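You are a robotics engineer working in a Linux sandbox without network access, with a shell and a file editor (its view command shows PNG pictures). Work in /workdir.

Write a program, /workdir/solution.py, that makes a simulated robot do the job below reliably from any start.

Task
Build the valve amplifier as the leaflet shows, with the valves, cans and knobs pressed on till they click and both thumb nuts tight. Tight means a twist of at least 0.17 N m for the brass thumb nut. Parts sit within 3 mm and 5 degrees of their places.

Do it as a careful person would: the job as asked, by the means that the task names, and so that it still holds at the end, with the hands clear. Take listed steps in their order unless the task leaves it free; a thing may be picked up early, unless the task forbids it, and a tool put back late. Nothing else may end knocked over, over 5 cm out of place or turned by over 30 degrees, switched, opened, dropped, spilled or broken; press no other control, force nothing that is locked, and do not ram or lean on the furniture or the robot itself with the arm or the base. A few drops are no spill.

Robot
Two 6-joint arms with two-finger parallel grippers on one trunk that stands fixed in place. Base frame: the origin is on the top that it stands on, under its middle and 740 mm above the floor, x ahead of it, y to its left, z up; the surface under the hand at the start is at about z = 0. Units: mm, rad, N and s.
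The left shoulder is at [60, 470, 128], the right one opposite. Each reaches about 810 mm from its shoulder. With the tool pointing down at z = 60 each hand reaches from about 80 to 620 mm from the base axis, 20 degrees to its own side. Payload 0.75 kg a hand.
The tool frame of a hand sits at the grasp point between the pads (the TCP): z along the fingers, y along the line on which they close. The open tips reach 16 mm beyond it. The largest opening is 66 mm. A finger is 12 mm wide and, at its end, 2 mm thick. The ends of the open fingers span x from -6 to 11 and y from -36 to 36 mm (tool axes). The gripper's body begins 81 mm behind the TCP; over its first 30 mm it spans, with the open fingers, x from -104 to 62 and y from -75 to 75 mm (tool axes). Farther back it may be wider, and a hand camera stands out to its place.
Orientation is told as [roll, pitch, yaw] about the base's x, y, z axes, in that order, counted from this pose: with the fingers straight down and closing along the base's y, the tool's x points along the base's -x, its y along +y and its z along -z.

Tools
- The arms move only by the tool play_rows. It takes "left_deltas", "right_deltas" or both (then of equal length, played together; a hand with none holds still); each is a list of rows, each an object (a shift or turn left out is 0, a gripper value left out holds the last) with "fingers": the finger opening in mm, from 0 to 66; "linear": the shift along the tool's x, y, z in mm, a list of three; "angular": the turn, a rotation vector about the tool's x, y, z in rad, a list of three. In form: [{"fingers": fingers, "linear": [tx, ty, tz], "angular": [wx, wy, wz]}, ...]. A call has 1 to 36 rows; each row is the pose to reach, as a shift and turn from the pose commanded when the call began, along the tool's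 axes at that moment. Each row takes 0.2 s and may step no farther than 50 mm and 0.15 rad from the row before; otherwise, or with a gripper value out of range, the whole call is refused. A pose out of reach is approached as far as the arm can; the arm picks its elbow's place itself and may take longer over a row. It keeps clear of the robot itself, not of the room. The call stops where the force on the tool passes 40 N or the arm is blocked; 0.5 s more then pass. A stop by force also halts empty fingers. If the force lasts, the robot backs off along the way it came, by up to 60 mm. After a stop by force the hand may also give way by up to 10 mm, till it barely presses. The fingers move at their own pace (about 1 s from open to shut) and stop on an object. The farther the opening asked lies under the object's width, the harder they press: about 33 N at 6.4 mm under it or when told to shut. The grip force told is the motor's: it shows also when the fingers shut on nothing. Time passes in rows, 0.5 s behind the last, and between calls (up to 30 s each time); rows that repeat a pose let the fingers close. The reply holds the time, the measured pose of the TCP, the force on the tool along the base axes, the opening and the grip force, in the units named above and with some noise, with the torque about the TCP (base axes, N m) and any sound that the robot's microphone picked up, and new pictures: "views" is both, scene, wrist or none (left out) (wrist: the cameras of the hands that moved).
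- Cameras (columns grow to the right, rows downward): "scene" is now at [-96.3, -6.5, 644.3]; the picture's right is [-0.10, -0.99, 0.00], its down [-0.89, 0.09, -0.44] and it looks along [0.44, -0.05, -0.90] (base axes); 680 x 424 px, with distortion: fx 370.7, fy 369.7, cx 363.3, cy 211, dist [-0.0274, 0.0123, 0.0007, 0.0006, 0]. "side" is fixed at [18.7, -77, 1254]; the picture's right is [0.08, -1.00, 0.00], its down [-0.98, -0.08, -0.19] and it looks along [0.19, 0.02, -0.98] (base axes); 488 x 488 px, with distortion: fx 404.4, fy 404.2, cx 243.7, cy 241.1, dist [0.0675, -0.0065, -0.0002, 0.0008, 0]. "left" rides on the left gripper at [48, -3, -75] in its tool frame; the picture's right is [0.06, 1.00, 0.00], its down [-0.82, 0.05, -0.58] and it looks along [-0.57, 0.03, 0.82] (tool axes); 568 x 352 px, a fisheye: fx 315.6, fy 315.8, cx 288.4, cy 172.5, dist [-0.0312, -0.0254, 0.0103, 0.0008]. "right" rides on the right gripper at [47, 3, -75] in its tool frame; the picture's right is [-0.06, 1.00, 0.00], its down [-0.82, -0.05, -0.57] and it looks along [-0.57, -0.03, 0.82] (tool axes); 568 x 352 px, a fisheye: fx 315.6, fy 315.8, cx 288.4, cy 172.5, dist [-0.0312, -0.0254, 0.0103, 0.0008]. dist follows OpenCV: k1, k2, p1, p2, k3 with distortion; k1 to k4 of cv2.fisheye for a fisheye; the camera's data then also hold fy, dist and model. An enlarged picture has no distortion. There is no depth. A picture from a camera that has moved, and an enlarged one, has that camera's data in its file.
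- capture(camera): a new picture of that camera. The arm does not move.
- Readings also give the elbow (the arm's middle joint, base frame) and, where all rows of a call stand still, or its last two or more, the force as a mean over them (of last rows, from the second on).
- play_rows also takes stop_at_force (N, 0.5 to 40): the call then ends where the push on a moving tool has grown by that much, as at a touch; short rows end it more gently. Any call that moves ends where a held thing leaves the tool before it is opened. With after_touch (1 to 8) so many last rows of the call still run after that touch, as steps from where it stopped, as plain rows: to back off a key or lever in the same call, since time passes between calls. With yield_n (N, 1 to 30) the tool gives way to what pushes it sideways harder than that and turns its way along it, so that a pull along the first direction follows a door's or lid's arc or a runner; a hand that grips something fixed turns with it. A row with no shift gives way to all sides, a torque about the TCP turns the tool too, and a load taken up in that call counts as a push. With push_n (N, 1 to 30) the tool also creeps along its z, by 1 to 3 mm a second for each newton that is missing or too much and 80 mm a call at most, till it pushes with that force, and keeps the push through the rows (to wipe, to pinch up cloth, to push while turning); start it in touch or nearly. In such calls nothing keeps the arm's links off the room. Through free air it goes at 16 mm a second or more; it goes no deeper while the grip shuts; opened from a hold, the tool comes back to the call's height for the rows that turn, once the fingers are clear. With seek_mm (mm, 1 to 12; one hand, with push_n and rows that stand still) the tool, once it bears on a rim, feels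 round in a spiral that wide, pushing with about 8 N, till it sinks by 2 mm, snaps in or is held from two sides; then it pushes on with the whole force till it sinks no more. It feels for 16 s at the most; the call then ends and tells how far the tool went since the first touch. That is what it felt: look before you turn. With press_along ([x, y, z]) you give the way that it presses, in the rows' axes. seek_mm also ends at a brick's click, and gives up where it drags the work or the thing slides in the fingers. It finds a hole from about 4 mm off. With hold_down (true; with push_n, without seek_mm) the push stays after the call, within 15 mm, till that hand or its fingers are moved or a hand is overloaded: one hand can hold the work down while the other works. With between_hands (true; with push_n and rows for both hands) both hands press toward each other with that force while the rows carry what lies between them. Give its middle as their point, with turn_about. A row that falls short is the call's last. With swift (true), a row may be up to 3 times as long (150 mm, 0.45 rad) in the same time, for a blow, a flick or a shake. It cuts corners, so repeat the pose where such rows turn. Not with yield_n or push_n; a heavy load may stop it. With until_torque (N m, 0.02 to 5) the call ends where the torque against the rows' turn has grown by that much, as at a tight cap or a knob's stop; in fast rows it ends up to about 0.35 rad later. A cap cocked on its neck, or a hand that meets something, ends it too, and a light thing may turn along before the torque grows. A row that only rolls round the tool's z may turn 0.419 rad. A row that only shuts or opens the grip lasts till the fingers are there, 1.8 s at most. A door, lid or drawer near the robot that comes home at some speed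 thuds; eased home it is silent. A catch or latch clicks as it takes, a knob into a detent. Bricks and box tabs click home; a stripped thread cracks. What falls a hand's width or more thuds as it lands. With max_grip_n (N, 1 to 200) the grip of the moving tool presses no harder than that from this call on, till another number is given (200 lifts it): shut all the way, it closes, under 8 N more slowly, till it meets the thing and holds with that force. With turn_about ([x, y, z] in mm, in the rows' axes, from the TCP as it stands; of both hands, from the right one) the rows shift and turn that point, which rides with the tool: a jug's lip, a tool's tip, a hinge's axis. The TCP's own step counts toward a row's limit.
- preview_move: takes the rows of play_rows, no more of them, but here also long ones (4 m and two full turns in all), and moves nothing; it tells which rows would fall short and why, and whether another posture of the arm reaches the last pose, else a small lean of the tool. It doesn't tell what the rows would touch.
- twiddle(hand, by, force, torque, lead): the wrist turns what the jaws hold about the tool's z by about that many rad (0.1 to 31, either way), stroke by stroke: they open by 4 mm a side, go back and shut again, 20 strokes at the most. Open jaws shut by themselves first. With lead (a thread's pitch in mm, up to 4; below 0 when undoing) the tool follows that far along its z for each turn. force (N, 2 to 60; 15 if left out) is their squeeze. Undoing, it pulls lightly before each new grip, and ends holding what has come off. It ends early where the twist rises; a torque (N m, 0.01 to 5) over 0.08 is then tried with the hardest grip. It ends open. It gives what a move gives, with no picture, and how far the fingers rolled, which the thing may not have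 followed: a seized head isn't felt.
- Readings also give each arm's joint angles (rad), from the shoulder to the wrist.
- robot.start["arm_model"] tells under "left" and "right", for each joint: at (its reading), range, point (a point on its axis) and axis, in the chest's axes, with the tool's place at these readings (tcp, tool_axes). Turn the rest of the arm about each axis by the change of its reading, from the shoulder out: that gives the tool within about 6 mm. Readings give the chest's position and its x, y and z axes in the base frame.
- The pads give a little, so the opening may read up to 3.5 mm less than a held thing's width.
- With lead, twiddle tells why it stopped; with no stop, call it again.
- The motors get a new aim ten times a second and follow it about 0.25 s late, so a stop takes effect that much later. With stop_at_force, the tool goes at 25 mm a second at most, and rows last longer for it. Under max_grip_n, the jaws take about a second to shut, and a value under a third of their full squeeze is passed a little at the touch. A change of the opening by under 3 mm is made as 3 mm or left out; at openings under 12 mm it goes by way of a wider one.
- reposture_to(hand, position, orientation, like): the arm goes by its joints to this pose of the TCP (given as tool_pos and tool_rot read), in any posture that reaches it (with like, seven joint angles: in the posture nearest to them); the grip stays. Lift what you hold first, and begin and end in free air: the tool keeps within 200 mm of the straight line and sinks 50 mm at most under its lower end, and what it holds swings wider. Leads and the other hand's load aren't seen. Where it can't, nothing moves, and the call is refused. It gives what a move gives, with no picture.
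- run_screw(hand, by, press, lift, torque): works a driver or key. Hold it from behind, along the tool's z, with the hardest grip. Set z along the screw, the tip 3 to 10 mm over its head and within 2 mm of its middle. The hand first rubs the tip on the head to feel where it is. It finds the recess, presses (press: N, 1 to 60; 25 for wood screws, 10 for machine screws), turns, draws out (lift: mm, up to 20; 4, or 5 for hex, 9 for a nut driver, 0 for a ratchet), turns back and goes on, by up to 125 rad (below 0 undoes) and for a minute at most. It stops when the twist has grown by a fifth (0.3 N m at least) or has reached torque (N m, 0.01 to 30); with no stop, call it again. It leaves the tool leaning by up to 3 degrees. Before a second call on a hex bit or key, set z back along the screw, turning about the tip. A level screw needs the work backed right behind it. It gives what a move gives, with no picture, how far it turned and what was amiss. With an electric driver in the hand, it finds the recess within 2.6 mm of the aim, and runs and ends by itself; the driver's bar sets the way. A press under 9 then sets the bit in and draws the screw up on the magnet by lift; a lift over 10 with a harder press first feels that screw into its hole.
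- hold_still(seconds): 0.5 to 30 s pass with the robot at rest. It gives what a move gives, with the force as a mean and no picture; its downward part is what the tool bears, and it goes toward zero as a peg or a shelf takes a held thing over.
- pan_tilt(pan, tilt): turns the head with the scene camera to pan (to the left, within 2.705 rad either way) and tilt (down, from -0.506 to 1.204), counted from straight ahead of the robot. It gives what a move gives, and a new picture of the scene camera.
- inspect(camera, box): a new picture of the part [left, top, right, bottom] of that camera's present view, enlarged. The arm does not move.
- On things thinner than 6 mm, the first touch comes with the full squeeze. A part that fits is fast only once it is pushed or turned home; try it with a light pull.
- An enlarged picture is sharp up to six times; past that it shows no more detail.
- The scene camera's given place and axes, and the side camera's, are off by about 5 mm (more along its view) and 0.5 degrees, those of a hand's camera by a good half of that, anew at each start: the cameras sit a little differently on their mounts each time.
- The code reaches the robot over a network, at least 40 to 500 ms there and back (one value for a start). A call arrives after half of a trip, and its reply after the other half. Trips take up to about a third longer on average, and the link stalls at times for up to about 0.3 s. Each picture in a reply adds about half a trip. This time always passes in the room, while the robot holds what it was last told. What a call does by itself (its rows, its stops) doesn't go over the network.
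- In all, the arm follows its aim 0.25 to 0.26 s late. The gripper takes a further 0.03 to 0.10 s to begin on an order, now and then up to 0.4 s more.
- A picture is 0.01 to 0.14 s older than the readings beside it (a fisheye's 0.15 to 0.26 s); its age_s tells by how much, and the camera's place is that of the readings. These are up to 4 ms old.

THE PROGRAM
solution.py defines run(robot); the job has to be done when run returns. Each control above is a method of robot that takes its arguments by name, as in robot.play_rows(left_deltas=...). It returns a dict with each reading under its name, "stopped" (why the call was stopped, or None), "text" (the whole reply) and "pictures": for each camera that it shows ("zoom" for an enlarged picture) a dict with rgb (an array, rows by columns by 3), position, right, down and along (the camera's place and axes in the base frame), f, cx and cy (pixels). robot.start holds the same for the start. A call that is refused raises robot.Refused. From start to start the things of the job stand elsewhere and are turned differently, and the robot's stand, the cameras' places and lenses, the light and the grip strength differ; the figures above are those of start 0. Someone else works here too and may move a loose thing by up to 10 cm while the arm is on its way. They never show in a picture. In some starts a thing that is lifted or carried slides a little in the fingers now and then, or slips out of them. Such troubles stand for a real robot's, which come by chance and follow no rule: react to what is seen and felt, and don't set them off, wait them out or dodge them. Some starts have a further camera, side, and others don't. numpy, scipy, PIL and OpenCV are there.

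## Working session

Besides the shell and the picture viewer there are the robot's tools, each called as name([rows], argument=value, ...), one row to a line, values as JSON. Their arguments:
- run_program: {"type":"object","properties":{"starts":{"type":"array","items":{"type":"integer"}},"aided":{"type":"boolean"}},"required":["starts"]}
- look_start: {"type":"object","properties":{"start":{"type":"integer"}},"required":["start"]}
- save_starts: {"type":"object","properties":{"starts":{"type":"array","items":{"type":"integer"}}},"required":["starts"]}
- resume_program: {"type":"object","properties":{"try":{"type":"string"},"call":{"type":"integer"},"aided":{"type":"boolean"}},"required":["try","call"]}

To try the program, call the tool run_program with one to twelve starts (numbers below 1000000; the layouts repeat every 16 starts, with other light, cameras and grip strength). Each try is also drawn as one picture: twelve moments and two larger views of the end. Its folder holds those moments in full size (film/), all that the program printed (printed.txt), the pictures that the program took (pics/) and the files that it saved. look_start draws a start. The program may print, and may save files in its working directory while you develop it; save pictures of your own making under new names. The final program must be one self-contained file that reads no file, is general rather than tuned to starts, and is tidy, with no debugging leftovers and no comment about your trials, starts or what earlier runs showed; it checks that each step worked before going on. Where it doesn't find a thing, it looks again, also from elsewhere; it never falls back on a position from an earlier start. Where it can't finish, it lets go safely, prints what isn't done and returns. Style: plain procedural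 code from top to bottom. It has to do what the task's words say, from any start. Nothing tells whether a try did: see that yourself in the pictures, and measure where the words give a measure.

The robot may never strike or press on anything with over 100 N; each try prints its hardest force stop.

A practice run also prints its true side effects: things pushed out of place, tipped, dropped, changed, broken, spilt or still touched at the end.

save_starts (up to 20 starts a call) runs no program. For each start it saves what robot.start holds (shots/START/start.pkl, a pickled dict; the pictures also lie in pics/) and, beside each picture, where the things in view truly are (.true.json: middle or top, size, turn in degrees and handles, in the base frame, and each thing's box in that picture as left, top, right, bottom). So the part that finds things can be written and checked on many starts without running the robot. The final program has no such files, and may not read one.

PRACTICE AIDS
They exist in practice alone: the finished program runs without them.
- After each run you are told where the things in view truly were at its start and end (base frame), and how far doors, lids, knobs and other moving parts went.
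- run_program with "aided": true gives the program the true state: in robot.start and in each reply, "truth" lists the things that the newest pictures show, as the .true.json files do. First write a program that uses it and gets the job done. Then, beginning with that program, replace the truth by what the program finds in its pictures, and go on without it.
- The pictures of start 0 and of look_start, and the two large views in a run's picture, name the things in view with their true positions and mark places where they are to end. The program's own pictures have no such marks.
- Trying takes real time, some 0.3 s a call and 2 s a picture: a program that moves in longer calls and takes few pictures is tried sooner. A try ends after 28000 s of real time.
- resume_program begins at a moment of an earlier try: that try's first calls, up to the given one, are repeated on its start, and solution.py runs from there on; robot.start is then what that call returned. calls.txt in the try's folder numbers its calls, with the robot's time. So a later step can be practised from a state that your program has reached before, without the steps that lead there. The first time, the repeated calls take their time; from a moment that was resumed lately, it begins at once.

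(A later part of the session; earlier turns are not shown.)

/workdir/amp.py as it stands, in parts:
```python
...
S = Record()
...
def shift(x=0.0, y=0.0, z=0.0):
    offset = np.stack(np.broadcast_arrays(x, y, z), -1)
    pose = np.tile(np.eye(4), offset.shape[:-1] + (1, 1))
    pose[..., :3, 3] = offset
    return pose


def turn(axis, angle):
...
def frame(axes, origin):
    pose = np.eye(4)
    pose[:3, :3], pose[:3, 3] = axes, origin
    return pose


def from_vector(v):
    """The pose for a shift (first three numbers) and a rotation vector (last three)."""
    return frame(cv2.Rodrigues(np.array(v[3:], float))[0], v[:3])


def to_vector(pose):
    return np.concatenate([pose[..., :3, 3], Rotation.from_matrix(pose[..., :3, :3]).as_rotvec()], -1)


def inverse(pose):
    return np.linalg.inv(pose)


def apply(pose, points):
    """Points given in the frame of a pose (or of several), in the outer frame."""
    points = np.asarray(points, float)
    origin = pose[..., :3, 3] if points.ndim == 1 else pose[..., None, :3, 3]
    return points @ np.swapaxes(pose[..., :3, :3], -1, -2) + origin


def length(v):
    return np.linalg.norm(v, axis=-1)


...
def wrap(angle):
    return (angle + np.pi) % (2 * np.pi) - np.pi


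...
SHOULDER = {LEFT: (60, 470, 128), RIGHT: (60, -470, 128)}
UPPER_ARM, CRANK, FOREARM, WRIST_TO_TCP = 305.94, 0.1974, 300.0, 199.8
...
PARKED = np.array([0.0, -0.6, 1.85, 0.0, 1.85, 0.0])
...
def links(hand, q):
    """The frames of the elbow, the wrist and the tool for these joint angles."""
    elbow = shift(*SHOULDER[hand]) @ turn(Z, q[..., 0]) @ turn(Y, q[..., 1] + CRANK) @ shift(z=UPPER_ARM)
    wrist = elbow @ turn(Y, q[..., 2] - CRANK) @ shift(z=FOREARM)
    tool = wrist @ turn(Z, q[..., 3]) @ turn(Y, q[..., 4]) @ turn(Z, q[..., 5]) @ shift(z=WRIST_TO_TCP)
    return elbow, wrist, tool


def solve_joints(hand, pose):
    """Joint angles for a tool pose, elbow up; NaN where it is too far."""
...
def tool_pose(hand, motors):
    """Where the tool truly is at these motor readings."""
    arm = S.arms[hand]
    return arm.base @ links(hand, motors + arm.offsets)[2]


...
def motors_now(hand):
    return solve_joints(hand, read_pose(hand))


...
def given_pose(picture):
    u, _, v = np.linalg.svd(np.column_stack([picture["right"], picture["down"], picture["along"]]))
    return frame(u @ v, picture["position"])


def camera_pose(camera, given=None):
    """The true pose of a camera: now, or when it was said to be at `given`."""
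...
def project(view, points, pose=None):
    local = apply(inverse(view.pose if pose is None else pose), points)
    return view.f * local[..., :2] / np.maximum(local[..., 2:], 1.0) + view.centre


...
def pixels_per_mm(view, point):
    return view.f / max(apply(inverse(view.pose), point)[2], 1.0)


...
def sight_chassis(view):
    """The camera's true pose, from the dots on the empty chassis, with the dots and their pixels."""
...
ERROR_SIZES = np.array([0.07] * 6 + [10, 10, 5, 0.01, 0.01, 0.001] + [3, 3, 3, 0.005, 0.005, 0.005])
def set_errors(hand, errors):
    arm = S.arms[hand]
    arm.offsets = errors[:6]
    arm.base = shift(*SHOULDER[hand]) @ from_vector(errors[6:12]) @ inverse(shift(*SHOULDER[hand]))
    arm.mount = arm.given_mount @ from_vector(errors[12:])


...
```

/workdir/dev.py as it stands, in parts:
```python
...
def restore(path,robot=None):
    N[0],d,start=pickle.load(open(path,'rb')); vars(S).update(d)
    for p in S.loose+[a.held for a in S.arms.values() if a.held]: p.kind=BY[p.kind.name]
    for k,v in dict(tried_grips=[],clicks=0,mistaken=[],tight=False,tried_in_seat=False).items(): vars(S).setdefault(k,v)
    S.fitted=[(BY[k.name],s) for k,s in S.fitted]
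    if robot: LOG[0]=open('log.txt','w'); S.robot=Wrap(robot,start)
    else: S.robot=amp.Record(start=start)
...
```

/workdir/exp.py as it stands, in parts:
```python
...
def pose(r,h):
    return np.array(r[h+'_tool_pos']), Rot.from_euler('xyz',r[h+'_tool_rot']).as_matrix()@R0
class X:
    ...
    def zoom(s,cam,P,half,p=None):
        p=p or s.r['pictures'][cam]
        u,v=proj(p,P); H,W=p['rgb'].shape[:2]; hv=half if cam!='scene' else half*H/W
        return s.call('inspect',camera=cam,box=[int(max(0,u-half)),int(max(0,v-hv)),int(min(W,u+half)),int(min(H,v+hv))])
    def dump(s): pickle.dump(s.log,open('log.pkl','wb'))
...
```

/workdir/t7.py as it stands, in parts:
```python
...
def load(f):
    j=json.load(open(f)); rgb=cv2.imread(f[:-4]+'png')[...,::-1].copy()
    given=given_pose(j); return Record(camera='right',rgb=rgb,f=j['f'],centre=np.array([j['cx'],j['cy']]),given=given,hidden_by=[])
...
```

```bash
cd /workdir && cat > t8.py <<'E'
from dev import *; from amp import *
import builtins
print=builtins.print
restore('runs/029_start10/t0.pkl'); sight=pickle.load(open('data/sight10.pkl','rb')); hand='right'
Q=np.array([solve_joints(hand,v.given@inverse(S.arms[hand].given_mount)) for v,_,_ in sight])
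prev=np.vstack([PARKED,Q[:-1]]); D=np.sign(Q-prev)
def grav(q):
    def h(q):
        e,w,t=links(hand,q); return 1.0*e[2,3]+1.0*w[2,3]+1.0*apply(t,(0,0,-110))[2]
    return np.array([(h(q+d)-h(q))/1e-4 for d in 1e-4*np.eye(6)])
G=np.array([grav(q) for q in Q]); G/=np.maximum(abs(G).max(0),1)
names=[f'L{j}{a}' for j in range(1,6) for a in 'x y z rx ry rz'.split()]+[f'{t}{j}' for t in('gain','dir','grav','sgn','sin','cos') for j in range(6)]
def chain(i,q,p):
    L=p[:30].reshape(5,6)*[5,5,5,.03,.03,.03]; g=p[30:].reshape(6,6)*.03
    q=q+g[0]*q+g[1]*D[i]+g[2]*G[i]+g[3]*np.sign(G[i].round(3))+g[4]*np.sin(q)+g[5]*np.cos(q)
    F=[from_vector(l) for l in L]
    return (shift(*SHOULDER[hand])@turn(Z,q[0])@F[0]@turn(Y,q[1]+CRANK)@F[1]@shift(z=UPPER_ARM)@turn(Y,q[2]-CRANK)@shift(z=FOREARM)@F[2]@turn(Z,q[3])@F[3]@turn(Y,q[4])@F[4]@turn(Z,q[5])@shift(z=WRIST_TO_TCP))
def fit(idx,x0=None):
    def misses(x):
        set_errors(hand,x[:18]*ERROR_SIZES); out=[]; p=np.zeros(66); p[idx]=x[18:]; a=S.arms[hand]
        for i,(v,pts,px) in enumerate(sight):
            out.append((project(v,pts,a.base@chain(i,Q[i]+a.offsets,p)@a.mount)-px).ravel()/pixels_per_mm(v,pts[0])/.15)
        return np.concatenate(out+[x])
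    r=least_squares(misses,np.r_[x0,np.zeros(18+len(idx)-len(x0))] if x0 is not None else np.zeros(18),max_nfev=6)
    return .15*np.sqrt(np.mean(r.fun**2)),r.x
m,x=fit([]); idx=[]
for rnd in range(3):
    res=sorted([(*fit(idx+[k],x),k) for k in range(66) if k not in idx],key=lambda r:r[0])
    print([(names[k],round(m,2),round(xx[-1],2)) for m,xx,k in res[:6]])
    m,x,k=res[0]; idx.append(k); print(np.degrees(x[:6]*.07),x[6:])
E
time python3 t8.py
```

```text
[('L3x', np.float64(0.72), np.float64(3.26)), ('L3ry', np.float64(0.73), np.float64(-1.8)), ('grav4', np.float64(0.85), np.float64(0.64)), ('L5rx', np.float64(0.87), np.float64(-1.34)), ('sin4', np.float64(0.91), np.float64(2.95)), ('gain0', np.float64(0.99), np.float64(-0.87))]
[ 2.67 -0.87 -0.71 -8.44 -1.68 -1.42] [-0.74  0.68  3.31 -2.22  0.62  0.04 -1.56 -0.98  0.48  0.51  2.34  1.76  3.26]
[('grav4', np.float64(0.56), np.float64(0.36)), ('L5rx', np.float64(0.57), np.float64(-0.75)), ('L4rx', np.float64(0.6), np.float64(-0.25)), ('cos2', np.float64(0.61), np.float64(-0.69)), ('sin3', np.float64(0.62), np.float64(-0.41)), ('dir2', np.float64(0.63), np.float64(-0.08))]
[ 2.78 -0.43 -0.69 -8.4  -1.46 -1.16] [-0.49  0.79  1.68 -1.87 -0.25 -0.   -1.27 -0.17 -0.6   1.03  1.95  1.46  2.35  0.36]
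[('L5rx', np.float64(0.4), np.float64(-0.68)), ('dir5', np.float64(0.43), np.float64(0.18)), ('cos5', np.float64(0.46), np.float64(0.36)), ('gain5', np.float64(0.46), np.float64(0.11)), ('cos2', np.float64(0.48), np.float64(-0.54)), ('L4rx', np.float64(0.49), np.float64(-0.19))]
[ 2.55 -0.77 -0.26 -9.65 -1.8  -1.36] [-0.63  0.9   1.12 -1.3   0.36  0.03 -1.03 -0.67 -0.34  0.37  1.25  0.95  1.73  0.33 -0.68]
real	1m11.756s
user	1m11.066s
sys	0m0.277s
```

```bash
cd /workdir && cat > t9.py <<'E'
from dev import *; from amp import *
import builtins,glob
print=builtins.print
restore('runs/029_start10/t0.pkl'); sight=pickle.load(open('data/sight10.pkl','rb')); hand='right'
Q=np.array([solve_joints(hand,v.given@inverse(S.arms[hand].given_mount)) for v,_,_ in sight])
def tw(q,d):
    T=links(hand,q)[2]; T2=links(hand,q+1e-5*d)[2]
    return (T2[:3,3]-T[:3,3])/1e-5, Rotation.from_matrix(T2[:3,:3]@T[:3,:3].T).as_rotvec()/1e-5
def A(q,d):
    T=links(hand,q)[2]; p,r=tw(q,d); return frame(Rotation.from_rotvec(r).as_matrix()@T[:3,:3],T[:3,3]+p)
def B(q,d):
    T=links(hand,q)[2]; qt=q+d
    for _ in range(4):
        p,r=tw(qt,d); Tt=frame(Rotation.from_rotvec(r).as_matrix()@T[:3,:3],T[:3,3]+p); qt=solve_joints(hand,Tt)
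    return Tt
def C(q,d): return links(hand,q+d)[2]
for M in(A,B,C):
    def misses(x):
        set_errors(hand,x*ERROR_SIZES); a=S.arms[hand]
        return np.concatenate([(project(v,pts,a.base@M(Q[i],a.offsets)@a.mount)-px).ravel()/pixels_per_mm(v,pts[0])/.15 for i,(v,pts,px) in enumerate(sight)]+[x])
    r=least_squares(misses,np.zeros(18)+.01,max_nfev=12,diff_step=1e-3); print(M.__name__,.15*np.sqrt(np.mean(r.fun**2)),np.degrees(r.x[:6]*.07),r.x[6:])
for f in sorted(glob.glob('runs/02[89]_*/s0.pkl'))+['runs/029_start10/t2.pkl']:
    restore(f); print(f,[to_vector(np.array(S.arms[h].mount_readings)).std(0)*[1,1,1,1000,1000,1000] for h in('right','left')])
restore('runs/029_start10/t0.pkl'); print(S.now['right_joint angles'],motors_now('right'),S.now['text'])
E
time python3 t9.py
```

```text
A 1.2758025927615915 [ -2.36  -1.96  -0.42  -8.68  -1.57 -10.05] [ -1.22   1.04   0.95  -3.41   2.41  73.49   0.72  -1.25   0.04  -0.29 -14.3   23.62]
B 0.9906035015701474 [  6.87  -0.81   0.34  -8.53  -2.43 -12.5 ] [ -0.3    0.77  -0.12  -1.9   -0.24 -66.18   2.09  -1.24  -0.2   -0.74 -21.29  34.63]
C 1.2657391683204995 [ 3.77 -1.17 -0.02 -8.69 -2.18 -0.4 ] [-0.12  0.37  0.24 -1.96  0.19  0.1  -2.01 -1.88  0.61 -0.84  3.55  2.68]
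runs/028_start0/s0.pkl [array([0.44, 0.48, 0.26, 1.58, 1.26, 1.12]), array([0.77, 0.54, 0.34, 0.69, 1.14, 0.51])]
runs/028_start1/s0.pkl [array([0.38, 0.49, 0.29, 1.2 , 1.54, 0.55]), array([0.72, 0.72, 0.24, 0.96, 1.16, 0.63])]
runs/028_start2/s0.pkl [array([0.54, 0.42, 0.28, 1.18, 1.25, 0.53]), array([0.62, 0.53, 0.36, 1.31, 1.53, 0.88])]
runs/028_start3/s0.pkl [array([0.57, 0.4 , 0.18, 1.11, 0.89, 0.72]), array([0.65, 0.72, 0.35, 1.5 , 1.36, 0.87])]
runs/028_start4/s0.pkl [array([0.43, 0.58, 0.18, 1.1 , 1.07, 0.82]), array([0.5 , 0.74, 0.21, 0.58, 0.84, 0.33])]
runs/028_start5/s0.pkl [array([0.25, 0.42, 0.24, 0.8 , 0.65, 0.66]), array([0.47, 0.38, 0.17, 1.33, 1.09, 0.41])]
runs/028_start6/s0.pkl [array([0.37, 0.46, 0.19, 1.34, 1.04, 0.7 ]), array([0.5 , 0.64, 0.24, 1.18, 1.02, 0.82])]
runs/028_start7/s0.pkl [array([0.36, 0.35, 0.19, 0.85, 1.02, 0.44]), array([0.73, 0.62, 0.4 , 1.06, 0.77, 0.58])]
runs/029_start11/s0.pkl [array([0.53, 0.4 , 0.23, 1.34, 1.35, 0.78]), array([0.5 , 0.63, 0.28, 1.07, 1.11, 0.8 ])]
runs/029_start8/s0.pkl [array([0.39, 0.3 , 0.21, 1.57, 1.65, 0.73]), array([0.5 , 0.39, 0.26, 1.2 , 1.48, 0.98])]
runs/029_start9/s0.pkl [array([0.36, 0.31, 0.23, 0.79, 1.56, 0.6 ]), array([0.36, 0.59, 0.21, 0.62, 0.79, 0.77])]
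runs/029_start10/t2.pkl [array([0.42, 0.38, 0.2 , 1.04, 1.31, 0.66]), array([0., 0., 0., 0., 0., 0.])]
[0.005, -0.609, 0.0, 1.845, -0.002, 1.848, 0.003] [ 0.01 -0.61  1.85 -0.    1.85  0.01] clock: 57.7
left_tool_pos: [229.8, 468.8, 306.1]
left_tool_rot: [-0.007, -0.065, 0.002]
left_contact_force: [0.4, 0.1, 0.4]
left_mean force: [0.47, 0.16, 0.09]
left_wrist_torque: [0.01, -0.01, 0.03]
left_gripper_width: 65.9
left_gripper_force: 0.1
left_joint angles: [-0.002, -0.621, 0.0, 1.857, 0.007, 1.843, 0.002]
left_elbow: [-66.1, 469.9, 406.8]
right_tool_pos: [231.9, -469.5, 307.3]
right_tool_rot: [-0.002, -0.057, -0.002]
right_contact_force: [2.7, 0.7, 2.9]
right_mean force: [2.41, 0.19, 2.95]
right_wrist_torque: [0.0, 0.13, 0.0]
right_gripper_width: 65.9
right_gripper_force: 0.0
right_joint angles: [0.005, -0.609, 0.0, 1.845, -0.002, 1.848, 0.003]
right_elbow: [-63.0, -471.0, 408.0]
right joints allow a turn about the tool's z of: [2.967, -2.967]
chest position: [0.0, -0.0, 128.0]
chest axes: [[1.0, 0.0, 0.0], [0.0, 1.0, 0.0], [0.0, 0.0, 1.0]]
head pan, tilt: [-0.098, 0.977]
real	0m9.011s
user	0m8.766s
sys	0m0.124s
```

```bash
cd /workdir && cat > t9.py <<'E'
from dev import *; from amp import *
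import builtins,glob
print=builtins.print
restore('runs/029_start10/t0.pkl'); sight=pickle.load(open('data/sight10.pkl','rb')); hand='right'
Q=np.array([solve_joints(hand,v.given@inverse(S.arms[hand].given_mount)) for v,_,_ in sight])
print(Q)
for J in [[j] for j in range(6)]+[[3,4],[3,5],[4,5],[3,4,5]]:
    def misses(x):
        set_errors(hand,x[:18]*ERROR_SIZES); a=S.arms[hand]; d=np.zeros((9,6)); d[:,J]=x[18:].reshape(9,-1)*.02
        return np.concatenate([(project(v,pts,tool_pose(hand,Q[i]+d[i])@a.mount)-px).ravel()/pixels_per_mm(v,pts[0])/.15 for i,(v,pts,px) in enumerate(sight)]+[x])
    r=least_squares(misses,np.zeros(18+9*len(J)),max_nfev=12); print(J,'%.2f'%(.15*np.sqrt(np.mean(r.fun**2))),np.degrees(r.x[:6]*.07),r.x[6:18]);print(np.degrees(r.x[18:].reshape(9,-1).T*.02))
E
time python3 t9.py
```

```text
[[ 1.86 -0.8   2.16 -0.95  1.29 -2.07]
 [ 0.71  0.37  1.12  0.15  1.65 -2.01]
 [ 0.13 -0.26  1.65  0.43  1.78 -1.2 ]
 [ 0.9   0.44  1.01 -0.05  1.89 -0.93]
 [ 1.05  0.09  1.53  0.05  1.42  0.96]
 [ 0.24 -0.5   2.13  0.99  1.24  1.47]
 [ 0.02 -0.13  1.86  1.09  1.55  1.59]
 [ 1.41 -1.02  2.28 -0.12  1.07  1.7 ]
 [ 1.07  0.6   0.77  0.04  1.92  1.72]]
[0] 0.48 [ 1.93 -0.15 -0.59 -8.59 -2.65 -2.14] [-1.45  0.96  1.34 -2.12  1.65  0.   -1.19 -1.01 -0.3  -0.25  0.89  0.69]
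[[-0.52 -0.05  0.05 -0.19 -0.24  0.49  0.68  0.27 -0.31]]
[1] 0.66 [ 3.34 -0.67  0.06 -8.97 -2.28 -0.64] [-0.44  0.63  0.06 -1.    0.5   0.02 -1.46 -0.02  0.3   2.84  2.39  1.81]
[[ 2.16 -0.12 -1.27 -0.09  0.02 -0.36  0.19 -0.47 -0.11]]
[2] 0.42 [ 2.76 -0.5  -0.73 -8.1  -2.01 -1.19] [-0.62  0.41  0.62 -2.65 -0.11  0.02 -1.2  -0.56  0.78  2.04  1.76  1.33]
[[-0.04 -0.16  0.01 -0.34 -0.09  0.48  0.97 -0.41 -0.49]]
[3] 0.73 [ 2.96  1.1   0.05 -8.61 -2.19 -1.16] [-0.57  0.83  1.07  0.73 -2.19  0.01 -1.84 -2.72  1.27 -2.36  2.73  2.08]
[[ 0.82 -0.39 -0.93 -0.06  0.21 -0.49 -0.9   0.79  0.23]]
[4] 0.45 [ 2.83 -0.58 -0.36 -8.45 -1.9  -1.07] [-0.46  0.8  -0.31 -2.03 -0.13  0.02 -1.29 -0.24 -0.63  1.07  2.02  1.51]
[[-0.2   0.1  -0.11  0.04  0.05  0.15  0.5  -0.76  0.06]]
[5] 0.98 [ 3.98 -1.57 -0.08 -8.62 -2.22 -0.16] [-0.05  0.16 -0.11 -2.05  0.32  0.01 -1.62 -2.03  0.91 -0.83  3.    2.27]
[[-0.95 -0.09  0.01  0.55  0.05  0.18  1.14 -0.54 -0.39]]
[3, 4] 0.10 [ 2.37 -0.2  -0.08 -8.44 -1.97 -1.37] [-0.68  1.09 -0.37 -1.01 -0.51  0.01 -0.14 -0.64 -0.82  1.5   1.53  1.06]
[[ 0.53  0.44 -0.03 -0.11 -0.48 -0.32 -0.57 -0.03 -0.12]
 [-0.43 -0.24 -0.59 -0.51  0.27  0.44  0.75 -0.47  0.61]]
[3, 5] 0.47 [ 2.3  -0.32 -0.52 -8.69 -2.13 -1.87] [-1.17  0.99  0.44 -0.69  0.99  0.01 -1.21 -1.8   0.52 -0.36  0.94  0.73]
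[[ 0.55 -0.2  -0.01 -0.14 -0.27 -0.25 -0.36  0.36 -0.39]
 [-1.1   0.04  0.69  0.54  0.35 -0.24  0.32 -0.8   0.04]]
[4, 5] 0.36 [ 2.71 -0.65 -0.79 -8.34 -1.51 -1.11] [-0.42  0.9  -1.26 -2.16 -0.3   0.02 -1.33 -0.01 -1.2   0.86  1.86  1.41]
[[-0.74  0.33  0.05  0.27  0.16  0.14  0.52 -1.04  0.18]
 [-0.95 -0.09  0.09 -0.09 -0.1   0.22  0.59  0.28 -0.03]]
[3, 4, 5] 0.07 [ 2.25 -0.32 -0.31 -8.44 -1.9  -1.58] [-0.79  1.18 -0.69 -1.08  0.04  0.01 -0.57 -0.34 -0.91  0.11  0.14  0.12]
[[-0.14 -0.2  -0.18 -0.26 -0.07  0.11 -0.14  0.25 -0.05]
 [-0.25  0.17 -0.    0.25  0.19 -0.02  0.26 -0.94  0.19]
 [-0.16  0.    0.05  0.07 -0.   -0.2   0.23 -0.28  0.16]]
real	0m5.959s
user	0m5.788s
sys	0m0.126s
```

```bash
cd /workdir && cat > t10.py <<'E'
from dev import *; from amp import *
import json,glob,builtins
print=builtins.print
out={}
for d in sorted(glob.glob('runs/02[89]_*')):
    ten=d.endswith('start10')
    restore(d+('/t0.pkl' if ten else '/s0.pkl'))
    fs=sorted(glob.glob(d+'/pics/*zoom.json'))
    groups=[('right',fs[10:19]),('left',fs[19:28])]
    if ten: groups=[('right',fs[10:19]),('right',fs[29:38]),('right',fs[48:57])]
    for gi,(hand,g) in enumerate(groups):
        sight=[]
        for f in g:
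            j=json.load(open(f)); rgb=cv2.imread(f[:-4]+'png')[...,::-1].copy()
            v=Record(camera=hand,rgb=rgb,f=j['f'],centre=np.array([j['cx'],j['cy']]),given=given_pose(j),hidden_by=[]); v.pose=camera_pose(hand,v.given)
            try: pose,pts,px=sight_chassis(v)
            except Trouble as t: print(f,t); continue
            v.rgb=None; v.pose=pose; sight.append((v,pts,px,solve_joints(hand,v.given@inverse(S.arms[hand].given_mount))))
        if ten and gi: out[(d,hand)][1].extend(sight)
        else: out[(d,hand)]=(S.arms[hand].given_mount,sight)
        print(d,hand,len(sight))
pickle.dump(out,open('data/sights.pkl','wb'))
E
time python3 t10.py | tail -30
```

```text
runs/028_start0 right 9
runs/028_start0 left 9
runs/028_start1 right 9
runs/028_start1 left 9
runs/028_start2 right 9
runs/028_start2 left 9
runs/028_start3 right 9
runs/028_start3 left 9
runs/028_start4 right 9
runs/028_start4 left 9
runs/028_start5 right 9
runs/028_start5 left 9
runs/028_start6 right 9
runs/028_start6 left 9
runs/028_start7 right 9
runs/028_start7 left 9
runs/029_start10 right 9
runs/029_start10 right 9
runs/029_start10 right 9
runs/029_start11 right 9
runs/029_start11 left 9
runs/029_start8 right 9
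runs/029_start8 left 9
runs/029_start9 right 9
runs/029_start9 left 9
real	0m33.051s
user	0m30.974s
sys	0m0.364s
```

```bash
cd /workdir && cat > t11.py <<'E'
from dev import *; from amp import *
import builtins
print=builtins.print
data=pickle.load(open('data/sights.pkl','rb')); sets=[]
for (d,hand),(mount,sight) in data.items():
    P=[];R=[];Q=[];n=0
    for v,pts,px,q in sight:
        f=lambda x:(project(v,pts,v.pose@from_vector(x))-px).ravel()/pixels_per_mm(v,pts[0])
        r=least_squares(f,np.zeros(6),x_scale='jac'); P.append(v.pose@from_vector(r.x)); R.append(np.linalg.qr(r.jac)[1]); Q.append(q); n+=len(r.fun)
    Q=np.array(Q); prev=np.vstack([PARKED,Q[:-1]]); prev[::9]=PARKED
    sets.append(Record(name=d[-7:]+hand[0],hand=hand,mount=mount,P=inverse(np.array(P)),R=np.array(R),Q=Q,n=n,D=np.sign(Q-prev)))
pickle.dump(sets,open('data/sets.pkl','wb'))
E
python3 t11.py; cat > t12.py <<'E'
from dev import *; from amp import *
import builtins
print=builtins.print
sets=pickle.load(open('data/sets.pkl','rb'))
def grav(hand,Q,com=(-10,0,-120),m=(1.0,0.7,0.9)):
    def h(q):
        e,w,t=links(hand,q); return m[0]*e[:,2,3]+m[1]*w[:,2,3]+m[2]*apply(t,com)[:,2]
    return np.array([(h(Q+d)-h(Q))/1e-4 for d in 1e-4*np.eye(6)]).T*9.81/1000
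def fit(s,feats,size=.01,ret=False):
    def misses(x):
        e=x[:18]*ERROR_SIZES; base=shift(*SHOULDER[s.hand])@from_vector(e[6:12])@inverse(shift(*SHOULDER[s.hand]))
        q=s.Q+e[:6]
        F=feats(s,q); d=np.zeros_like(q)
        for k,(j,f) in enumerate(F): d[:,j]+=f*x[18+k]*size
        v=to_vector(s.P@base@links(s.hand,q+d)[2]@s.mount@from_vector(e[12:]))
        return np.r_[(s.R@v[...,None]).ravel()/.15,x]
    n=len(feats(s,s.Q)); r=least_squares(misses,np.zeros(18+n),max_nfev=10,method='lm' if 0 else 'trf')
    return .15*np.sqrt((r.fun[:-18-n]**2).sum()/s.n),r.x
def G(s,q,**k): return grav(s.hand,q,**k)
if __name__=='__main__':
  M={'none':lambda s,q:[]}
  for j in range(6):
    M[f'dir{j}']=lambda s,q,j=j:[(j,s.D[:,j])]
    if j:
        M[f'grav{j}']=lambda s,q,j=j:[(j,G(s,q)[:,j]/[1,3,3,.5,.5,.1][j])]
        M[f'sgn{j}']=lambda s,q,j=j:[(j,np.tanh(G(s,q)[:,j]/.05))]
    M[f'sin{j}']=lambda s,q,j=j:[(j,np.sin(q[:,j])),(j,np.cos(q[:,j]))]
  for k,f in M.items():
    r=[fit(s,f) for s in sets]; m=np.array([a for a,_ in r]); print(k.ljust(6),'%.3f'%np.median(m),(m*100).round().astype(int),'\n        ',np.array([x[-1] for _,x in r]).round(1))
E
time python3 t12.py
```

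```text
none   0.157 [ 15  11  16   9  21   7  12  22  20  10  16  11  26  16  15  22 364   9   9  16  18  19  13] 
         [ 0.2 -0.1 -0.1 -0.2  0.2 -0.4 -0.1  0.2 -1.1  0.6  0.4  0.6  0.2  0.5  0.2 -0.6  1.   0.7  0.1 -0.4 -0.2 -0.2 -0.9]
dir0   0.150 [ 11  11  16   9  20   7  11  22  20  10  14  10  25  16  15  22 353   9   9  16  16  19  13] 
         [ 0.1 -0.   0.   0.   0.  -0.  -0.  -0.  -0.  -0.  -0.   0.   0.  -0.   0.   0.  -0.4 -0.  -0.   0.   0.  -0.   0. ]
sin0   0.128 [  9  10  16   9  20   7  11  19  17  10  13   9  25  16   9  21 347   7   8  12  17  15  13] 
         [-0.1  0.1  0.1 -0.2  0.2  0.3  0.2  0.3  0.2 -0.8 -0.1 -0.1  0.1 -0.   0.1 -1.   2.4  0.2 -0.1  0.3  0.5  0.2  0.4]
dir1   0.148 [ 12  10  16   9  20   7  12  21  16  10  16  10  25  15  15  22 355   8   8  16  14  19  13] 
         [ 0.2 -0.   0.   0.  -0.   0.   0.   0.1  0.2  0.   0.   0.1  0.  -0.  -0.  -0.   0.6  0.1 -0.  -0.   0.1  0.  -0. ]
grav1  0.150 [ 15   9  16   9  19   7  11  19  19  10  14   8  25  16  15  21 328   8   9  16  18  18  13] 
         [ 0.1  0.1 -0.  -0.  -0.1  0.  -0.1 -0.2 -0.1 -0.1  0.1 -0.1 -0.1  0.1  0.  -0.1 -1.8 -0.1  0.  -0.   0.   0.1 -0. ]
sgn1   0.151 [ 15  11  16   9  18   7  12  22  20  10  14  11  25  16  15  22 317   9   9  15  18  18  13] 
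         [-0.   0.   0.  -0.  -0.2  0.  -0.  -0.   0.2  0.   0.1 -0.  -0.1  0.   0.  -0.  -2.6 -0.  -0.  -0.1  0.   0.1 -0. ]
sin1   0.149 [ 15   9  16   8  17   7  10  18  18  10  13   7  25  16  15  22 309   8   9  15  17  18  13] 
         [-0.  -0.2 -0.3  0.5  0.6 -0.1  0.3  0.8  1.4 -0.  -0.4  0.3 -0.3 -0.5  0.2 -0.   8.1  0.2  0.2  0.6 -0.7 -0.6  0.1]
dir2   0.151 [ 11  11  16   9  18   7  11  22  17   9  16  11  25  15  15  21 362   9   8  16  14  18  13] 
         [-0.1  0.  -0.  -0.   0.1 -0.  -0.  -0.  -0.1 -0.  -0.  -0.  -0.   0.   0.   0.  -0.2  0.   0.   0.  -0.1 -0.  -0. ]
grav2  0.135 [ 12  11  16   9  21   7  11  17  18  10  16   7  25  16  13  18 310   9   8  13  18  19  13] 
         [-0.8 -0.2  0.3 -0.9 -0.  -0.5 -0.6  3.1  0.8  0.1  0.1  0.8  0.8 -1.1 -1.1 -1.1 12.9 -0.1  0.6 -1.3  0.1  0.1  0.9]
sgn2   0.157 [ 15  11  16   9  21   7  12  22  20  10  16  11  26  16  15  22 364   9   9  16  18  19  13] 
         [-0.  -0.   0.  -0.  -0.  -0.  -0.   0.  -0.  -0.  -0.   0.  -0.   0.   0.   0.  -0.4  0.   0.  -0.  -0.   0.   0. ]
sin2   0.142 [ 15  10  15   8  14   7   9  18  20  10  13   9  23  16  14  21 313   8   8  12  17  18  13] 
         [-0.1 -0.1  0.1  0.1 -0.6 -0.   0.2  0.5 -0.2  0.1  0.4  0.2 -0.6 -0.1 -0.2 -0.3 -2.6 -0.2 -0.1 -0.6 -0.1 -0.2  0.1]
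dir3   0.155 [ 14  10  16   9  20   7  11  22  20   9  15  11  18  16  14  21 364   8   9  16  18  19  11] 
         [-0.   0.  -0.   0.  -0.  -0.   0.   0.   0.  -0.  -0.  -0.  -0.1 -0.   0.  -0.1  0.   0.  -0.   0.  -0.  -0.  -0. ]
grav3  0.152 [ 12  11  16   9  20   7  11  20  18  10  15  10  22  16  12  22 339   9   9  16  18  18  13] 
         [ 0.2 -0.1 -0.  -0.1 -0.1 -0.   0.1 -0.5 -0.2 -0.1  0.1 -0.1 -0.2  0.3  0.2  0.3 -1.8  0.  -0.1  0.1 -0.1  0.1 -0.1]
sgn3   0.153 [ 11  11  16   9  20   7   9  22  20  10  15  11  21  15  15  22 362   9   8  16  18  17  13] 
         [ 0.1  0.5  0.   0.9 -0.  -0.1  0.1 -0.1 -0.  -0.4  0.  -0.1 -0.1  0.2  0.  -0.  -0.2 -0.   0.1  0.  -0.   0.1 -0.1]
sin3   0.140 [ 10  10  15   9  20   7  11  20  16  10  14   9  22  15  10  22 344   8   8  15  17  16  13] 
         [ 0.3  0.3  0.1 -0.2  0.   0.   0.1 -0.4  0.2  0.2  0.2 -0.4  0.2 -0.3  0.1  0.2  1.1  0.1 -0.1  0.1 -0.1  0.2 -0.1]
dir4   0.151 [ 15  11  16   8  19   7  11  20  20  10  16  11  25  15  12  21 364   9   9  11  16  19  13] 
         [-0.   0.  -0.  -0.  -0.   0.  -0.   0.1 -0.  -0.   0.   0.  -0.  -0.  -0.  -0.   0.  -0.   0.  -0.1  0.  -0.   0. ]
grav4  0.145 [ 13  11  16   8  20   5  12  21  19   9  15  10  22  16  12  21 337   9   9  16  17  18  13] 
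         [-0.2  0.   0.  -0.2  0.1  0.2 -0.  -0.2  0.1  0.2 -0.1  0.1  0.2  0.1 -0.2 -0.3  1.8 -0.   0.  -0.   0.3 -0.1 -0.1]
sgn4   0.155 [ 14  10  16   9  21   7  11  21  19  10  16  11  25  16  14  20 364   9   8  16  18  19  13] 
         [-0.   0.   0.  -0.  -0.   0.  -0.   0.1  0.1  0.  -0.   0.   0.  -0.  -0.  -0.1 -0.1 -0.   0.  -0.   0.  -0.  -0. ]
sin4   0.131 [ 13  10  15   8  19   7  10  18  18  10  15   6  22  15   9  18 318   8   9  12  18  18  13] 
         [ 0.2 -0.1 -0.1  0.1  0.2  0.1  0.1 -0.1 -0.4  0.1  0.1  0.   0.1  0.3  0.3 -0.2  1.6  0.1  0.   0.3  0.1  0.2  0. ]
dir5   0.144 [ 14  11  16   9  19   7  12  22  20  10  16  11  24  16  13  22 363   9   9  14  18  19  13] 
         [ 0.1 -0.  -0.1  0.   0.1 -0.  -0.  -0.2  0.1  0.1  0.  -0.   0.1  0.1  0.1 -0.1  0.5  0.  -0.   0.2  0.1 -0.  -0.1]
grav5  0.140 [ 14   9  16   9  20   7  11  22  20  10  16  10  25  13  14  22 362   9   8  16  18  19  13] 
         [ 0.3 -0.2 -0.   0.1  0.2  0.   0.2  0.2 -0.1  0.   0.1  0.1  0.3  0.5 -0.4  0.1  1.5 -0.1  0.1  0.  -0.1 -0.   0.1]
sgn5   0.140 [ 14   9  16   9  20   7  12  22  20  10  16  10  25  13  14  22 361   9   8  16  18  19  13] 
         [ 0.2 -0.2 -0.   0.1  0.1  0.   0.1  0.1 -0.   0.   0.   0.1  0.2  0.4 -0.3  0.1  1.2 -0.   0.1 -0.  -0.1  0.1  0. ]
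sin5   0.147 [ 15   8  16   9  20   7  12  22  20  10  16   9  24  14  13  20 362   9   8  15  18  17  12] 
         [ 0.  -0.1 -0.1  0.1  0.1 -0.  -0.1  0.1 -0.1  0.   0.   0.   0.2  0.3  0.2  0.3  0.8  0.   0.   0.2 -0.   0.1  0.1]
real	2m17.016s
user	2m16.170s
sys	0m0.098s
```

```bash
cd /workdir && cat > t13.py <<'E'
from t12 import *
s=sets[16]; print(s.name)
T=inverse(s.P)@inverse(s.mount); Rd=links(s.hand,s.Q)[2]
dq=wrap(solve_joints(s.hand,T)-s.Q)
for i in range(27): print(i,s.Q[i],'dq',np.degrees(dq[i]).round(1),'dp',(T[i,:3,3]-Rd[i,:3,3]).round(1),'%.1f'%length(T[i,:3,3]-Rd[i,:3,3]),'%.1f'%np.degrees(length(to_vector(inverse(Rd[i])@T[i])[3:])))
for s in sets:
    T=inverse(s.P)@inverse(s.mount); Rd=links(s.hand,s.Q)[2]; print(s.name,length(T[:,:3,3]-Rd[:,:3,3]).round()[:9])
E
python3 t13.py
```

```text
start10r
0 [ 1.86 -0.8   2.16 -0.95  1.29 -2.07] dq [ 4.   3.3 -1.5 -9.6 -1.4  0.9] dp [-6.9 23.5 26.1] 35.8 9.8
1 [ 0.71  0.37  1.12  0.15  1.65 -2.01] dq [ 4.   1.2 -1.7 -9.2 -1.5  0.2] dp [ 7.1  8.6 -3.2] 11.6 9.8
2 [ 0.13 -0.26  1.65  0.43  1.78 -1.2 ] dq [ 5.2 -1.   0.9 -9.4 -2.9  1.1] dp [  1.7  -4.8 -10.4] 11.5 9.5
3 [ 0.9   0.44  1.01 -0.05  1.89 -0.93] dq [ 3.7  1.4 -2.1 -8.8 -0.8 -0.2] dp [7.1 9.4 1.5] 11.8 9.3
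4 [1.05 0.09 1.53 0.05 1.42 0.96] dq [ 4.4  1.1 -0.9 -9.  -1.7  0.7] dp [ 4.4 10.4 -1.1] 11.4 10.0
5 [ 0.24 -0.5   2.13  0.99  1.24  1.47] dq [  7.1  -1.1   0.5 -10.1  -5.3   2.1] dp [ -8.4   5.9 -19.9] 22.4 10.2
6 [ 0.02 -0.13  1.86  1.09  1.55  1.59] dq [ 5.1 -1.8  1.5 -8.8 -4.2  0.1] dp [-13.8   9.4 -25.4] 30.4 9.9
7 [ 1.41 -1.02  2.28 -0.12  1.07  1.7 ] dq [ 12.2   2.2  -0.  -16.9  -1.7   9.4] dp [ 4.6 16.   9.4] 19.1 9.8
8 [1.07 0.6  0.77 0.04 1.92 1.72] dq [ 4.1  2.2 -3.4 -8.6 -0.5  0.3] dp [-0.3 14.5 -2.3] 14.6 8.8
9 [ 0.6  -0.83  2.19  0.21  1.   -2.11] dq [  9.8   0.6  -0.5 -15.6  -3.1   7.2] dp [6.9 4.8 5.4] 10.0 10.4
10 [ 1.82 -0.87  2.19 -0.81  1.35 -2.06] dq [ 4.4  3.3 -1.3 -9.7 -1.5  1.3] dp [-1.2 23.9 24.7] 34.4 9.6
11 [ 0.96  0.44  0.96 -0.08  1.79 -2.04] dq [ 3.9  2.4 -3.6 -9.1 -0.3 -0.3] dp [ 7.  14.   2.6] 15.9 9.4
12 [ 0.63  0.35  1.16  0.32  1.66 -2.02] dq [ 4.1  1.  -1.4 -9.2 -1.8  0.3] dp [ 5.8  7.2 -8.6] 12.7 9.8
13 [-0.33 -0.21  1.97  1.12  2.    0.22] dq [ 4.1 -2.7  2.3 -8.4 -3.3 -0.5] dp [-17.3   9.3 -26.2] 32.7 9.5
14 [0.97 0.11 1.49 0.2  1.5  0.95] dq [ 4.5  0.9 -0.9 -8.9 -1.9  0.7] dp [ 4.1  8.2 -5.6] 10.8 9.8
15 [ 1.19 -1.01  2.25  0.17  1.16  1.53] dq [ 14.5   1.7  -0.  -17.9  -4.1  11. ] dp [ 8.  13.   3.4] 15.6 9.7
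16 [0.98 0.64 0.71 0.21 2.   1.71] dq [ 4.1  2.1 -3.3 -8.4 -0.7  0.5] dp [-0.8 14.1 -7. ] 15.7 8.6
17 [ 0.02 -0.37  2.03  1.01  1.23  2.87] dq [ 5.8 -1.2  0.4 -9.9 -4.4  1.2] dp [ -7.4   7.  -19.5] 22.0 10.4
18 [ 0.71  0.39  1.14  0.32  1.59 -2.68] dq [ 4.2  1.3 -1.9 -9.2 -1.7  0.5] dp [ 4.7 10.2 -8.3] 14.0 9.9
19 [ 1.87 -0.85  2.21 -0.85  1.37 -2.04] dq [ 4.   3.4 -1.4 -9.4 -1.7  1. ] dp [-2.9 25.1 25.1] 35.7 9.7
20 [ 0.74  0.31  1.29  0.22  1.61 -1.62] dq [ 4.   1.1 -1.3 -9.  -1.8  0.2] dp [ 7.5  6.4 -6.4] 11.7 10.0
21 [ 0.02 -0.25  1.65  0.6   1.82 -1.22] dq [ 5.  -1.3  1.2 -9.3 -3.2  0.7] dp [ -1.2  -3.4 -15.5] 15.9 9.4
22 [ 1.06 -0.1   1.77 -0.03  1.36  0.15] dq [ 4.4  1.1 -0.9 -9.  -1.6  0.6] dp [8.3 9.8 2.1] 13.0 10.2
23 [-0.1  -0.05  1.84  1.25  1.66  1.56] dq [ 4.7 -2.   1.6 -8.6 -4.  -0.4] dp [-16.2  15.  -26.9] 34.8 9.9
24 [0.99 0.64 0.71 0.19 2.   1.71] dq [ 4.1  2.1 -3.3 -8.4 -0.7  0.4] dp [-0.6 14.  -6.6] 15.5 8.6
25 [ 0.98 -1.13  2.43  0.32  0.84  2.12] dq [ 18.7   1.6  -0.2 -25.8  -6.2  17.6] dp [-1.7 14.2  7.6] 16.2 10.5
26 [ 0.01 -0.36  2.04  1.01  1.24  2.87] dq [ 5.7 -1.3  0.6 -9.8 -4.4  1.1] dp [ -7.8   6.5 -20.2] 22.6 10.4
_start0r [ 9.  9.  8. 11. 11. 17. 15. 12. 15.]
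_start0l [ 9.  8.  7.  4.  2.  9. 10. 10. 11.]
_start1r [13. 11. 10. 12. 12. 14. 11. 12. 12.]
_start1l [ 8.  4.  5. 10. 11. 12. 13. 14. 10.]
_start2r [6. 5. 5. 4. 5. 2. 3. 3. 2.]
_start2l [4. 4. 5. 5. 3. 6. 3. 5. 3.]
_start3r [21. 19. 21. 19. 21. 14. 16. 17. 14.]
_start3l [14.  9. 12. 13. 14. 14. 11. 14.  9.]
_start4r [10. 13.  9. 14. 12. 13.  4.  4.  7.]
_start4l [1. 1. 1. 1. 1. 1. 1. 1. 1.]
_start5r [11.  9. 12. 11. 11. 12.  7.  6.  7.]
_start5l [ 8.  9. 11. 10. 13.  9.  2.  5.  5.]
_start6r [15.  9.  5. 10.  7.  6.  7. 10.  6.]
_start6l [ 9.  7.  9.  9.  5.  3.  7.  7. 11.]
_start7r [6. 3. 7. 4. 5. 4. 4. 9. 4.]
_start7l [11. 13. 25. 27. 22.  9. 11.  7. 12.]
start10r [36. 12. 12. 12. 11. 22. 30. 19. 15.]
start11r [8. 8. 6. 5. 6. 8. 5. 4. 9.]
start11l [3. 4. 7. 5. 4. 7. 6. 7. 5.]
_start8r [ 9.  7.  2.  4.  6. 10. 10.  7.  6.]
_start8l [ 8.  7. 10. 10.  8.  7.  6.  9.  7.]
_start9r [10.  9.  6.  7. 15.  9. 19.  9. 17.]
_start9l [10. 10.  7.  7.  7.  8.  9. 10. 10.]
```

```bash
cd /workdir && cat > t13.py <<'E'
from t12 import *
s=sets[16]; hand=s.hand
names=[f'L{j}{a}' for j in range(1,6) for a in 'x y z rx ry rz'.split()]+[f'{t}{j}' for t in('gain','dir','grav','sgn','sin','cos') for j in range(6)]+['Wx','Wy','Wz','Wrx','Wry','Wrz']
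Gv=grav(hand,s.Q); Gv/=np.maximum(abs(Gv).max(0),1e-3)
def chain(q,p):
    L=p[:30].reshape(5,6)*[10,10,10,.05,.05,.05]; g=p[30:66].reshape(6,6)*.03
    q=q+g[0]*q+g[1]*s.D+g[2]*Gv+g[3]*np.sign(Gv.round(3))+g[4]*np.sin(q)+g[5]*np.cos(q); q=q.T
    F=[from_vector(l) for l in L]
    T=(shift(*SHOULDER[hand])@turn(Z,q[0])@F[0]@turn(Y,q[1]+CRANK)@F[1]@shift(z=UPPER_ARM)@turn(Y,q[2]-CRANK)@shift(z=FOREARM)@F[2]@turn(Z,q[3])@F[3]@turn(Y,q[4])@F[4]@turn(Z,q[5])@shift(z=WRIST_TO_TCP))
    T[:,:3,:3]=from_vector([0,0,0,*p[69:]*.05])[:3,:3]@T[:,:3,:3]
    return T
def fit(idx,x0):
    def misses(x):
        e=x[:18]*ERROR_SIZES; base=shift(*SHOULDER[s.hand])@from_vector(e[6:12])@inverse(shift(*SHOULDER[s.hand])); p=np.zeros(72); p[idx]=x[18:]
        v=to_vector(s.P@base@chain(s.Q+e[:6],p)@s.mount@from_vector(e[12:]))
        return np.r_[(s.R@v[...,None]).ravel()/.15,x]
    r=least_squares(misses,np.r_[x0,np.zeros(18+len(idx)-len(x0))],max_nfev=8)
    return .15*np.sqrt((r.fun[:-len(r.x)]**2).sum()/s.n),r.x
m,x=fit([],np.zeros(18)); idx=[]; print(m,x)
for rnd in range(4):
    res=sorted([(*fit(idx+[k],x),k) for k in range(72) if k not in idx],key=lambda r:r[0])
    print([(names[k],round(float(m),2),round(float(xx[-1]),2)) for m,xx,k in res[:6]])
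    m,x,k=res[0]; idx.append(k); print(np.degrees(x[:6]*.07),x[6:])
E
time python3 t13.py
```

```text
3.6414932513520553 [ 0.61 -0.48 -0.32 -2.11 -0.4  -0.41 -1.06  0.69  0.65 -3.09  2.74 -0.17 -1.25 -2.1   1.59  0.23  1.23  0.96]
[('L5rx', 3.05, -1.33), ('cos1', 3.09, 2.88), ('L3x', 3.11, 2.33), ('L2rz', 3.11, -0.84), ('L3ry', 3.12, -1.54), ('sin2', 3.22, 2.26)]
[  2.    -2.33  -0.24 -12.43  -2.19  -1.84] [-1.13  0.94  1.   -1.59  4.14  0.01 -0.47 -2.35  1.75 -0.26 -0.41 -0.3  -1.33]
[('sin4', 2.6, 2.86), ('cos1', 2.65, 2.3), ('L2rz', 2.66, -0.65), ('gain1', 2.69, 1.21), ('sin2', 2.69, 1.84), ('grav1', 2.69, -1.83)]
[  2.55  -0.97  -0.17 -12.43  -6.71  -1.12] [-0.67  0.96 -0.18 -0.74  1.74  0.04 -0.45 -0.95  0.09  0.39 -0.13 -0.07 -1.32  2.86]
[('L2rz', 2.25, -0.6), ('Wrz', 2.3, 0.3), ('L2rx', 2.33, 0.16), ('L3rx', 2.36, -0.19), ('L4rx', 2.37, -0.27), ('Wrx', 2.42, 0.68)]
[  3.35  -0.53  -0.1  -12.14  -6.26  -2.03] [-1.27  1.4  -0.24  0.44  1.2   0.03 -0.46 -1.51  0.23 -0.49 -0.52 -0.36 -1.1   2.55 -0.6 ]
[('cos1', 2.06, 1.77), ('sgn1', 2.11, -0.31), ('dir0', 2.13, -0.11), ('grav1', 2.17, -0.87), ('sgn4', 2.17, -0.09), ('grav2', 2.17, -4.94)]
[  3.65  -3.54   0.24 -11.39  -4.39  -1.9 ] [-1.    1.47 -0.38 -0.14  0.94  0.04 -0.12 -0.35 -0.28  1.11 -0.93 -0.68 -0.9   1.42 -0.67  1.77]
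real	0m28.509s
user	0m28.371s
sys	0m0.070s
```

```bash
cd /workdir && cat > t13.py <<'E'
from t12 import *
def jac(hand,q):
    e,w,t=links(hand,q); sh=shift(*SHOULDER[hand])@turn(Z,q[:,0]); w4=w@turn(Z,q[:,3]); 
    ax=[sh[:,:3,2],sh[:,:3,1],e[:,:3,1],w[:,:3,2],w4[:,:3,1],t[:,:3,2]]; pt=[sh[:,:3,3]]*2+[e[:,:3,3]]+[w[:,:3,3]]*3
    return t,np.stack([np.cross(a,t[:,:3,3]-p) for a,p in zip(ax,pt)],-1),np.stack(ax,-1)
def mk(T,p,r):
    T=T.copy(); T[:,:3,3]+=p; T[:,:3,:3]=Rotation.from_rotvec(r).as_matrix()@T[:,:3,:3]; return T
def A(hand,q,d,x):
    T,Jp,Jr=jac(hand,q); return mk(T,Jp@d,Jr@d)
def B(hand,q,d,x):
    T=links(hand,q)[2]; qt=q+d
    for _ in range(5):
        _,Jp,Jr=jac(hand,qt); Tt=mk(T,Jp@d,Jr@d); qt=solve_joints(hand,Tt)
    return Tt
def C(hand,q,d,x): return links(hand,q+d)[2]
def D(hand,q,d,x):
    T=links(hand,q+d)[2]; T[:,:3,3]=links(hand,q+d+.03*x)[2][:,:3,3]; return T
for s in (sets[16],sets[15],sets[12],sets[7],sets[4]):
  for M in(A,B,C,D):
    def misses(x):
        e=x[:18]*ERROR_SIZES; base=shift(*SHOULDER[s.hand])@from_vector(e[6:12])@inverse(shift(*SHOULDER[s.hand]))
        v=to_vector(s.P@base@M(s.hand,s.Q,e[:6],x[18:])@s.mount@from_vector(e[12:]))
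        return np.r_[(s.R@v[...,None]).ravel()/.15,x]
    r=least_squares(misses,np.zeros(24),max_nfev=20); x=r.x
    print(s.name,M.__name__,'%.2f'%(.15*np.sqrt((r.fun[:-24]**2).sum()/s.n)),np.degrees(x[:6]*.07),x[6:])
E
time python3 t13.py
```

```text
start10r A 3.16 [-11.51  -3.52  -1.28  -8.82   0.18 -22.33] [ -2.37   0.72   3.11  -7.25   6.68 205.17   4.27  -0.19   0.87   0.64 -38.25  54.33   0.     0.     0.     0.     0.     0.  ]
start10r B 3.13 [  3.65  -2.76   1.4   -7.92  -4.16 -36.28] [ -0.81   0.9   -0.47  -2.18   0.99 -21.57   9.17   0.34   2.11  -0.7  -69.69  98.79   0.     0.     0.     0.     0.     0.  ]
start10r C 3.64 [ 2.45 -1.94 -1.28 -8.47 -1.62 -1.63] [-1.06  0.69  0.65 -3.09  2.74  0.01 -1.26 -2.1   1.59  0.23  1.26  0.93  0.    0.    0.    0.    0.    0.  ]
start10r D 3.25 [ 1.79 -1.27 -2.43 -8.43 -1.64 -2.43] [-1.69  1.6   1.49 -3.57  4.09 -0.04 -1.55 -1.09  0.36  0.77  0.8   0.68 -0.75  0.05  0.38  0.31  1.02  0.  ]
_start7l A 0.23 [-1.27 -0.46  0.02  5.71  2.    1.39] [ 0.31 -0.62 -0.45  1.09 -0.42 -2.3   0.33 -0.09  0.64 -0.83  2.41 -6.08  0.    0.    0.    0.    0.    0.  ]
_start7l B 0.39 [-1.01  0.66 -0.27  5.74  2.    2.91] [-0.42 -0.99 -0.27  0.28 -0.87  5.02 -0.04  0.4   0.32  0.    4.76 -7.34  0.    0.    0.    0.    0.    0.  ]
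_start7l C 0.22 [-1.07  0.07 -0.12  5.73  2.05  0.  ] [-0.05 -0.81 -0.36  0.68 -0.57 -0.    0.73  0.15  0.52 -0.41 -0.74 -0.59  0.    0.    0.    0.    0.    0.  ]
_start7l D 0.16 [-1.24 -0.5  -0.14  5.73  2.03 -0.15] [-0.09 -0.86  0.01  1.41  0.05  0.    0.91  0.14  0.55 -0.45 -0.96 -0.77  0.26  0.07  0.11 -0.27  0.06  0.  ]
_start6r A 0.21 [ 0.13  0.08  0.08 -0.81  1.58  6.67] [  1.22   0.07  -0.09  -0.28  -0.47   8.07  -1.5   -0.52  -0.17   0.06  11.99 -16.6    0.     0.     0.     0.     0.     0.  ]
_start6r B 0.21 [ 1.01  0.03  0.07 -0.78  1.6  -5.98] [  1.25   0.06  -0.12  -0.37  -0.42  -6.71   2.12  -0.45  -0.12   0.05 -13.4   19.57   0.     0.     0.     0.     0.     0.  ]
_start6r C 0.26 [ 0.65  0.03  0.08 -0.74  1.61  0.83] [ 1.27  0.04 -0.08 -0.32 -0.4   0.    0.16 -0.6  -0.15  0.07  0.27  0.19  0.    0.    0.    0.    0.    0.  ]
_start6r D 0.19 [ 0.59  0.13  0.02 -0.74  1.48  0.75] [ 1.18  0.14 -0.18 -0.37 -0.31 -0.    0.17 -0.6  -0.24 -0.02  0.15  0.1  -0.09 -0.04 -0.06  0.04  0.25  0.  ]
_start3l A 0.29 [-0.75  0.58 -0.34  3.6  -1.5   0.11] [ 0.66 -0.35  0.06  0.51 -0.85 -1.84 -0.6   1.34 -2.14  0.35  1.94 -2.12  0.    0.    0.    0.    0.    0.  ]
_start3l B 0.18 [-0.82  0.51 -0.12  3.61 -1.54  0.77] [ 0.69 -0.38  0.06  0.4  -0.94 -0.27 -0.81  1.17 -1.94  0.28  3.41 -4.21  0.    0.    0.    0.    0.    0.  ]
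_start3l C 0.22 [-0.91  0.62 -0.22  3.62 -1.53 -0.81] [ 0.72 -0.33  0.06  0.36 -1.02 -0.   -0.36  1.24 -2.03  0.33  0.23  0.18  0.    0.    0.    0.    0.    0.  ]
_start3l D 0.18 [-1.09  0.13 -0.08  3.48 -1.51 -1.03] [ 0.69 -0.31  0.06  0.96 -0.98 -0.   -0.33  1.2  -1.79  0.47  0.12  0.09  0.21  0.03  0.01 -0.09 -0.14  0.  ]
_start2r A 0.18 [ 0.56 -0.61  0.51 -0.01 -1.89 -3.93] [-0.04 -0.34  0.04 -0.46  0.17 -2.17  0.75 -0.04  0.99  0.94 -8.01 11.6   0.    0.    0.    0.    0.    0.  ]
_start2r B 0.20 [ 0.2  -0.61  0.51 -0.01 -1.89  3.32] [-0.02 -0.35  0.01 -0.48  0.14  4.72 -1.2  -0.03  1.03  0.97  6.47 -8.99  0.    0.    0.    0.    0.    0.  ]
_start2r C 0.21 [ 0.51 -0.63  0.53  0.02 -1.89  0.17] [ 0.01 -0.37  0.   -0.48  0.13  0.   -0.36 -0.06  0.98  0.94  0.16  0.15  0.    0.    0.    0.    0.    0.  ]
_start2r D 0.17 [ 0.36 -0.47  0.47 -0.15 -1.95 -0.02] [-0.12 -0.25 -0.02 -0.2   0.34 -0.   -0.33 -0.09  0.93  0.85 -0.13 -0.06 -0.14 -0.06  0.04  0.36  0.05  0.  ]
real	0m9.414s
user	0m9.171s
sys	0m0.119s
```

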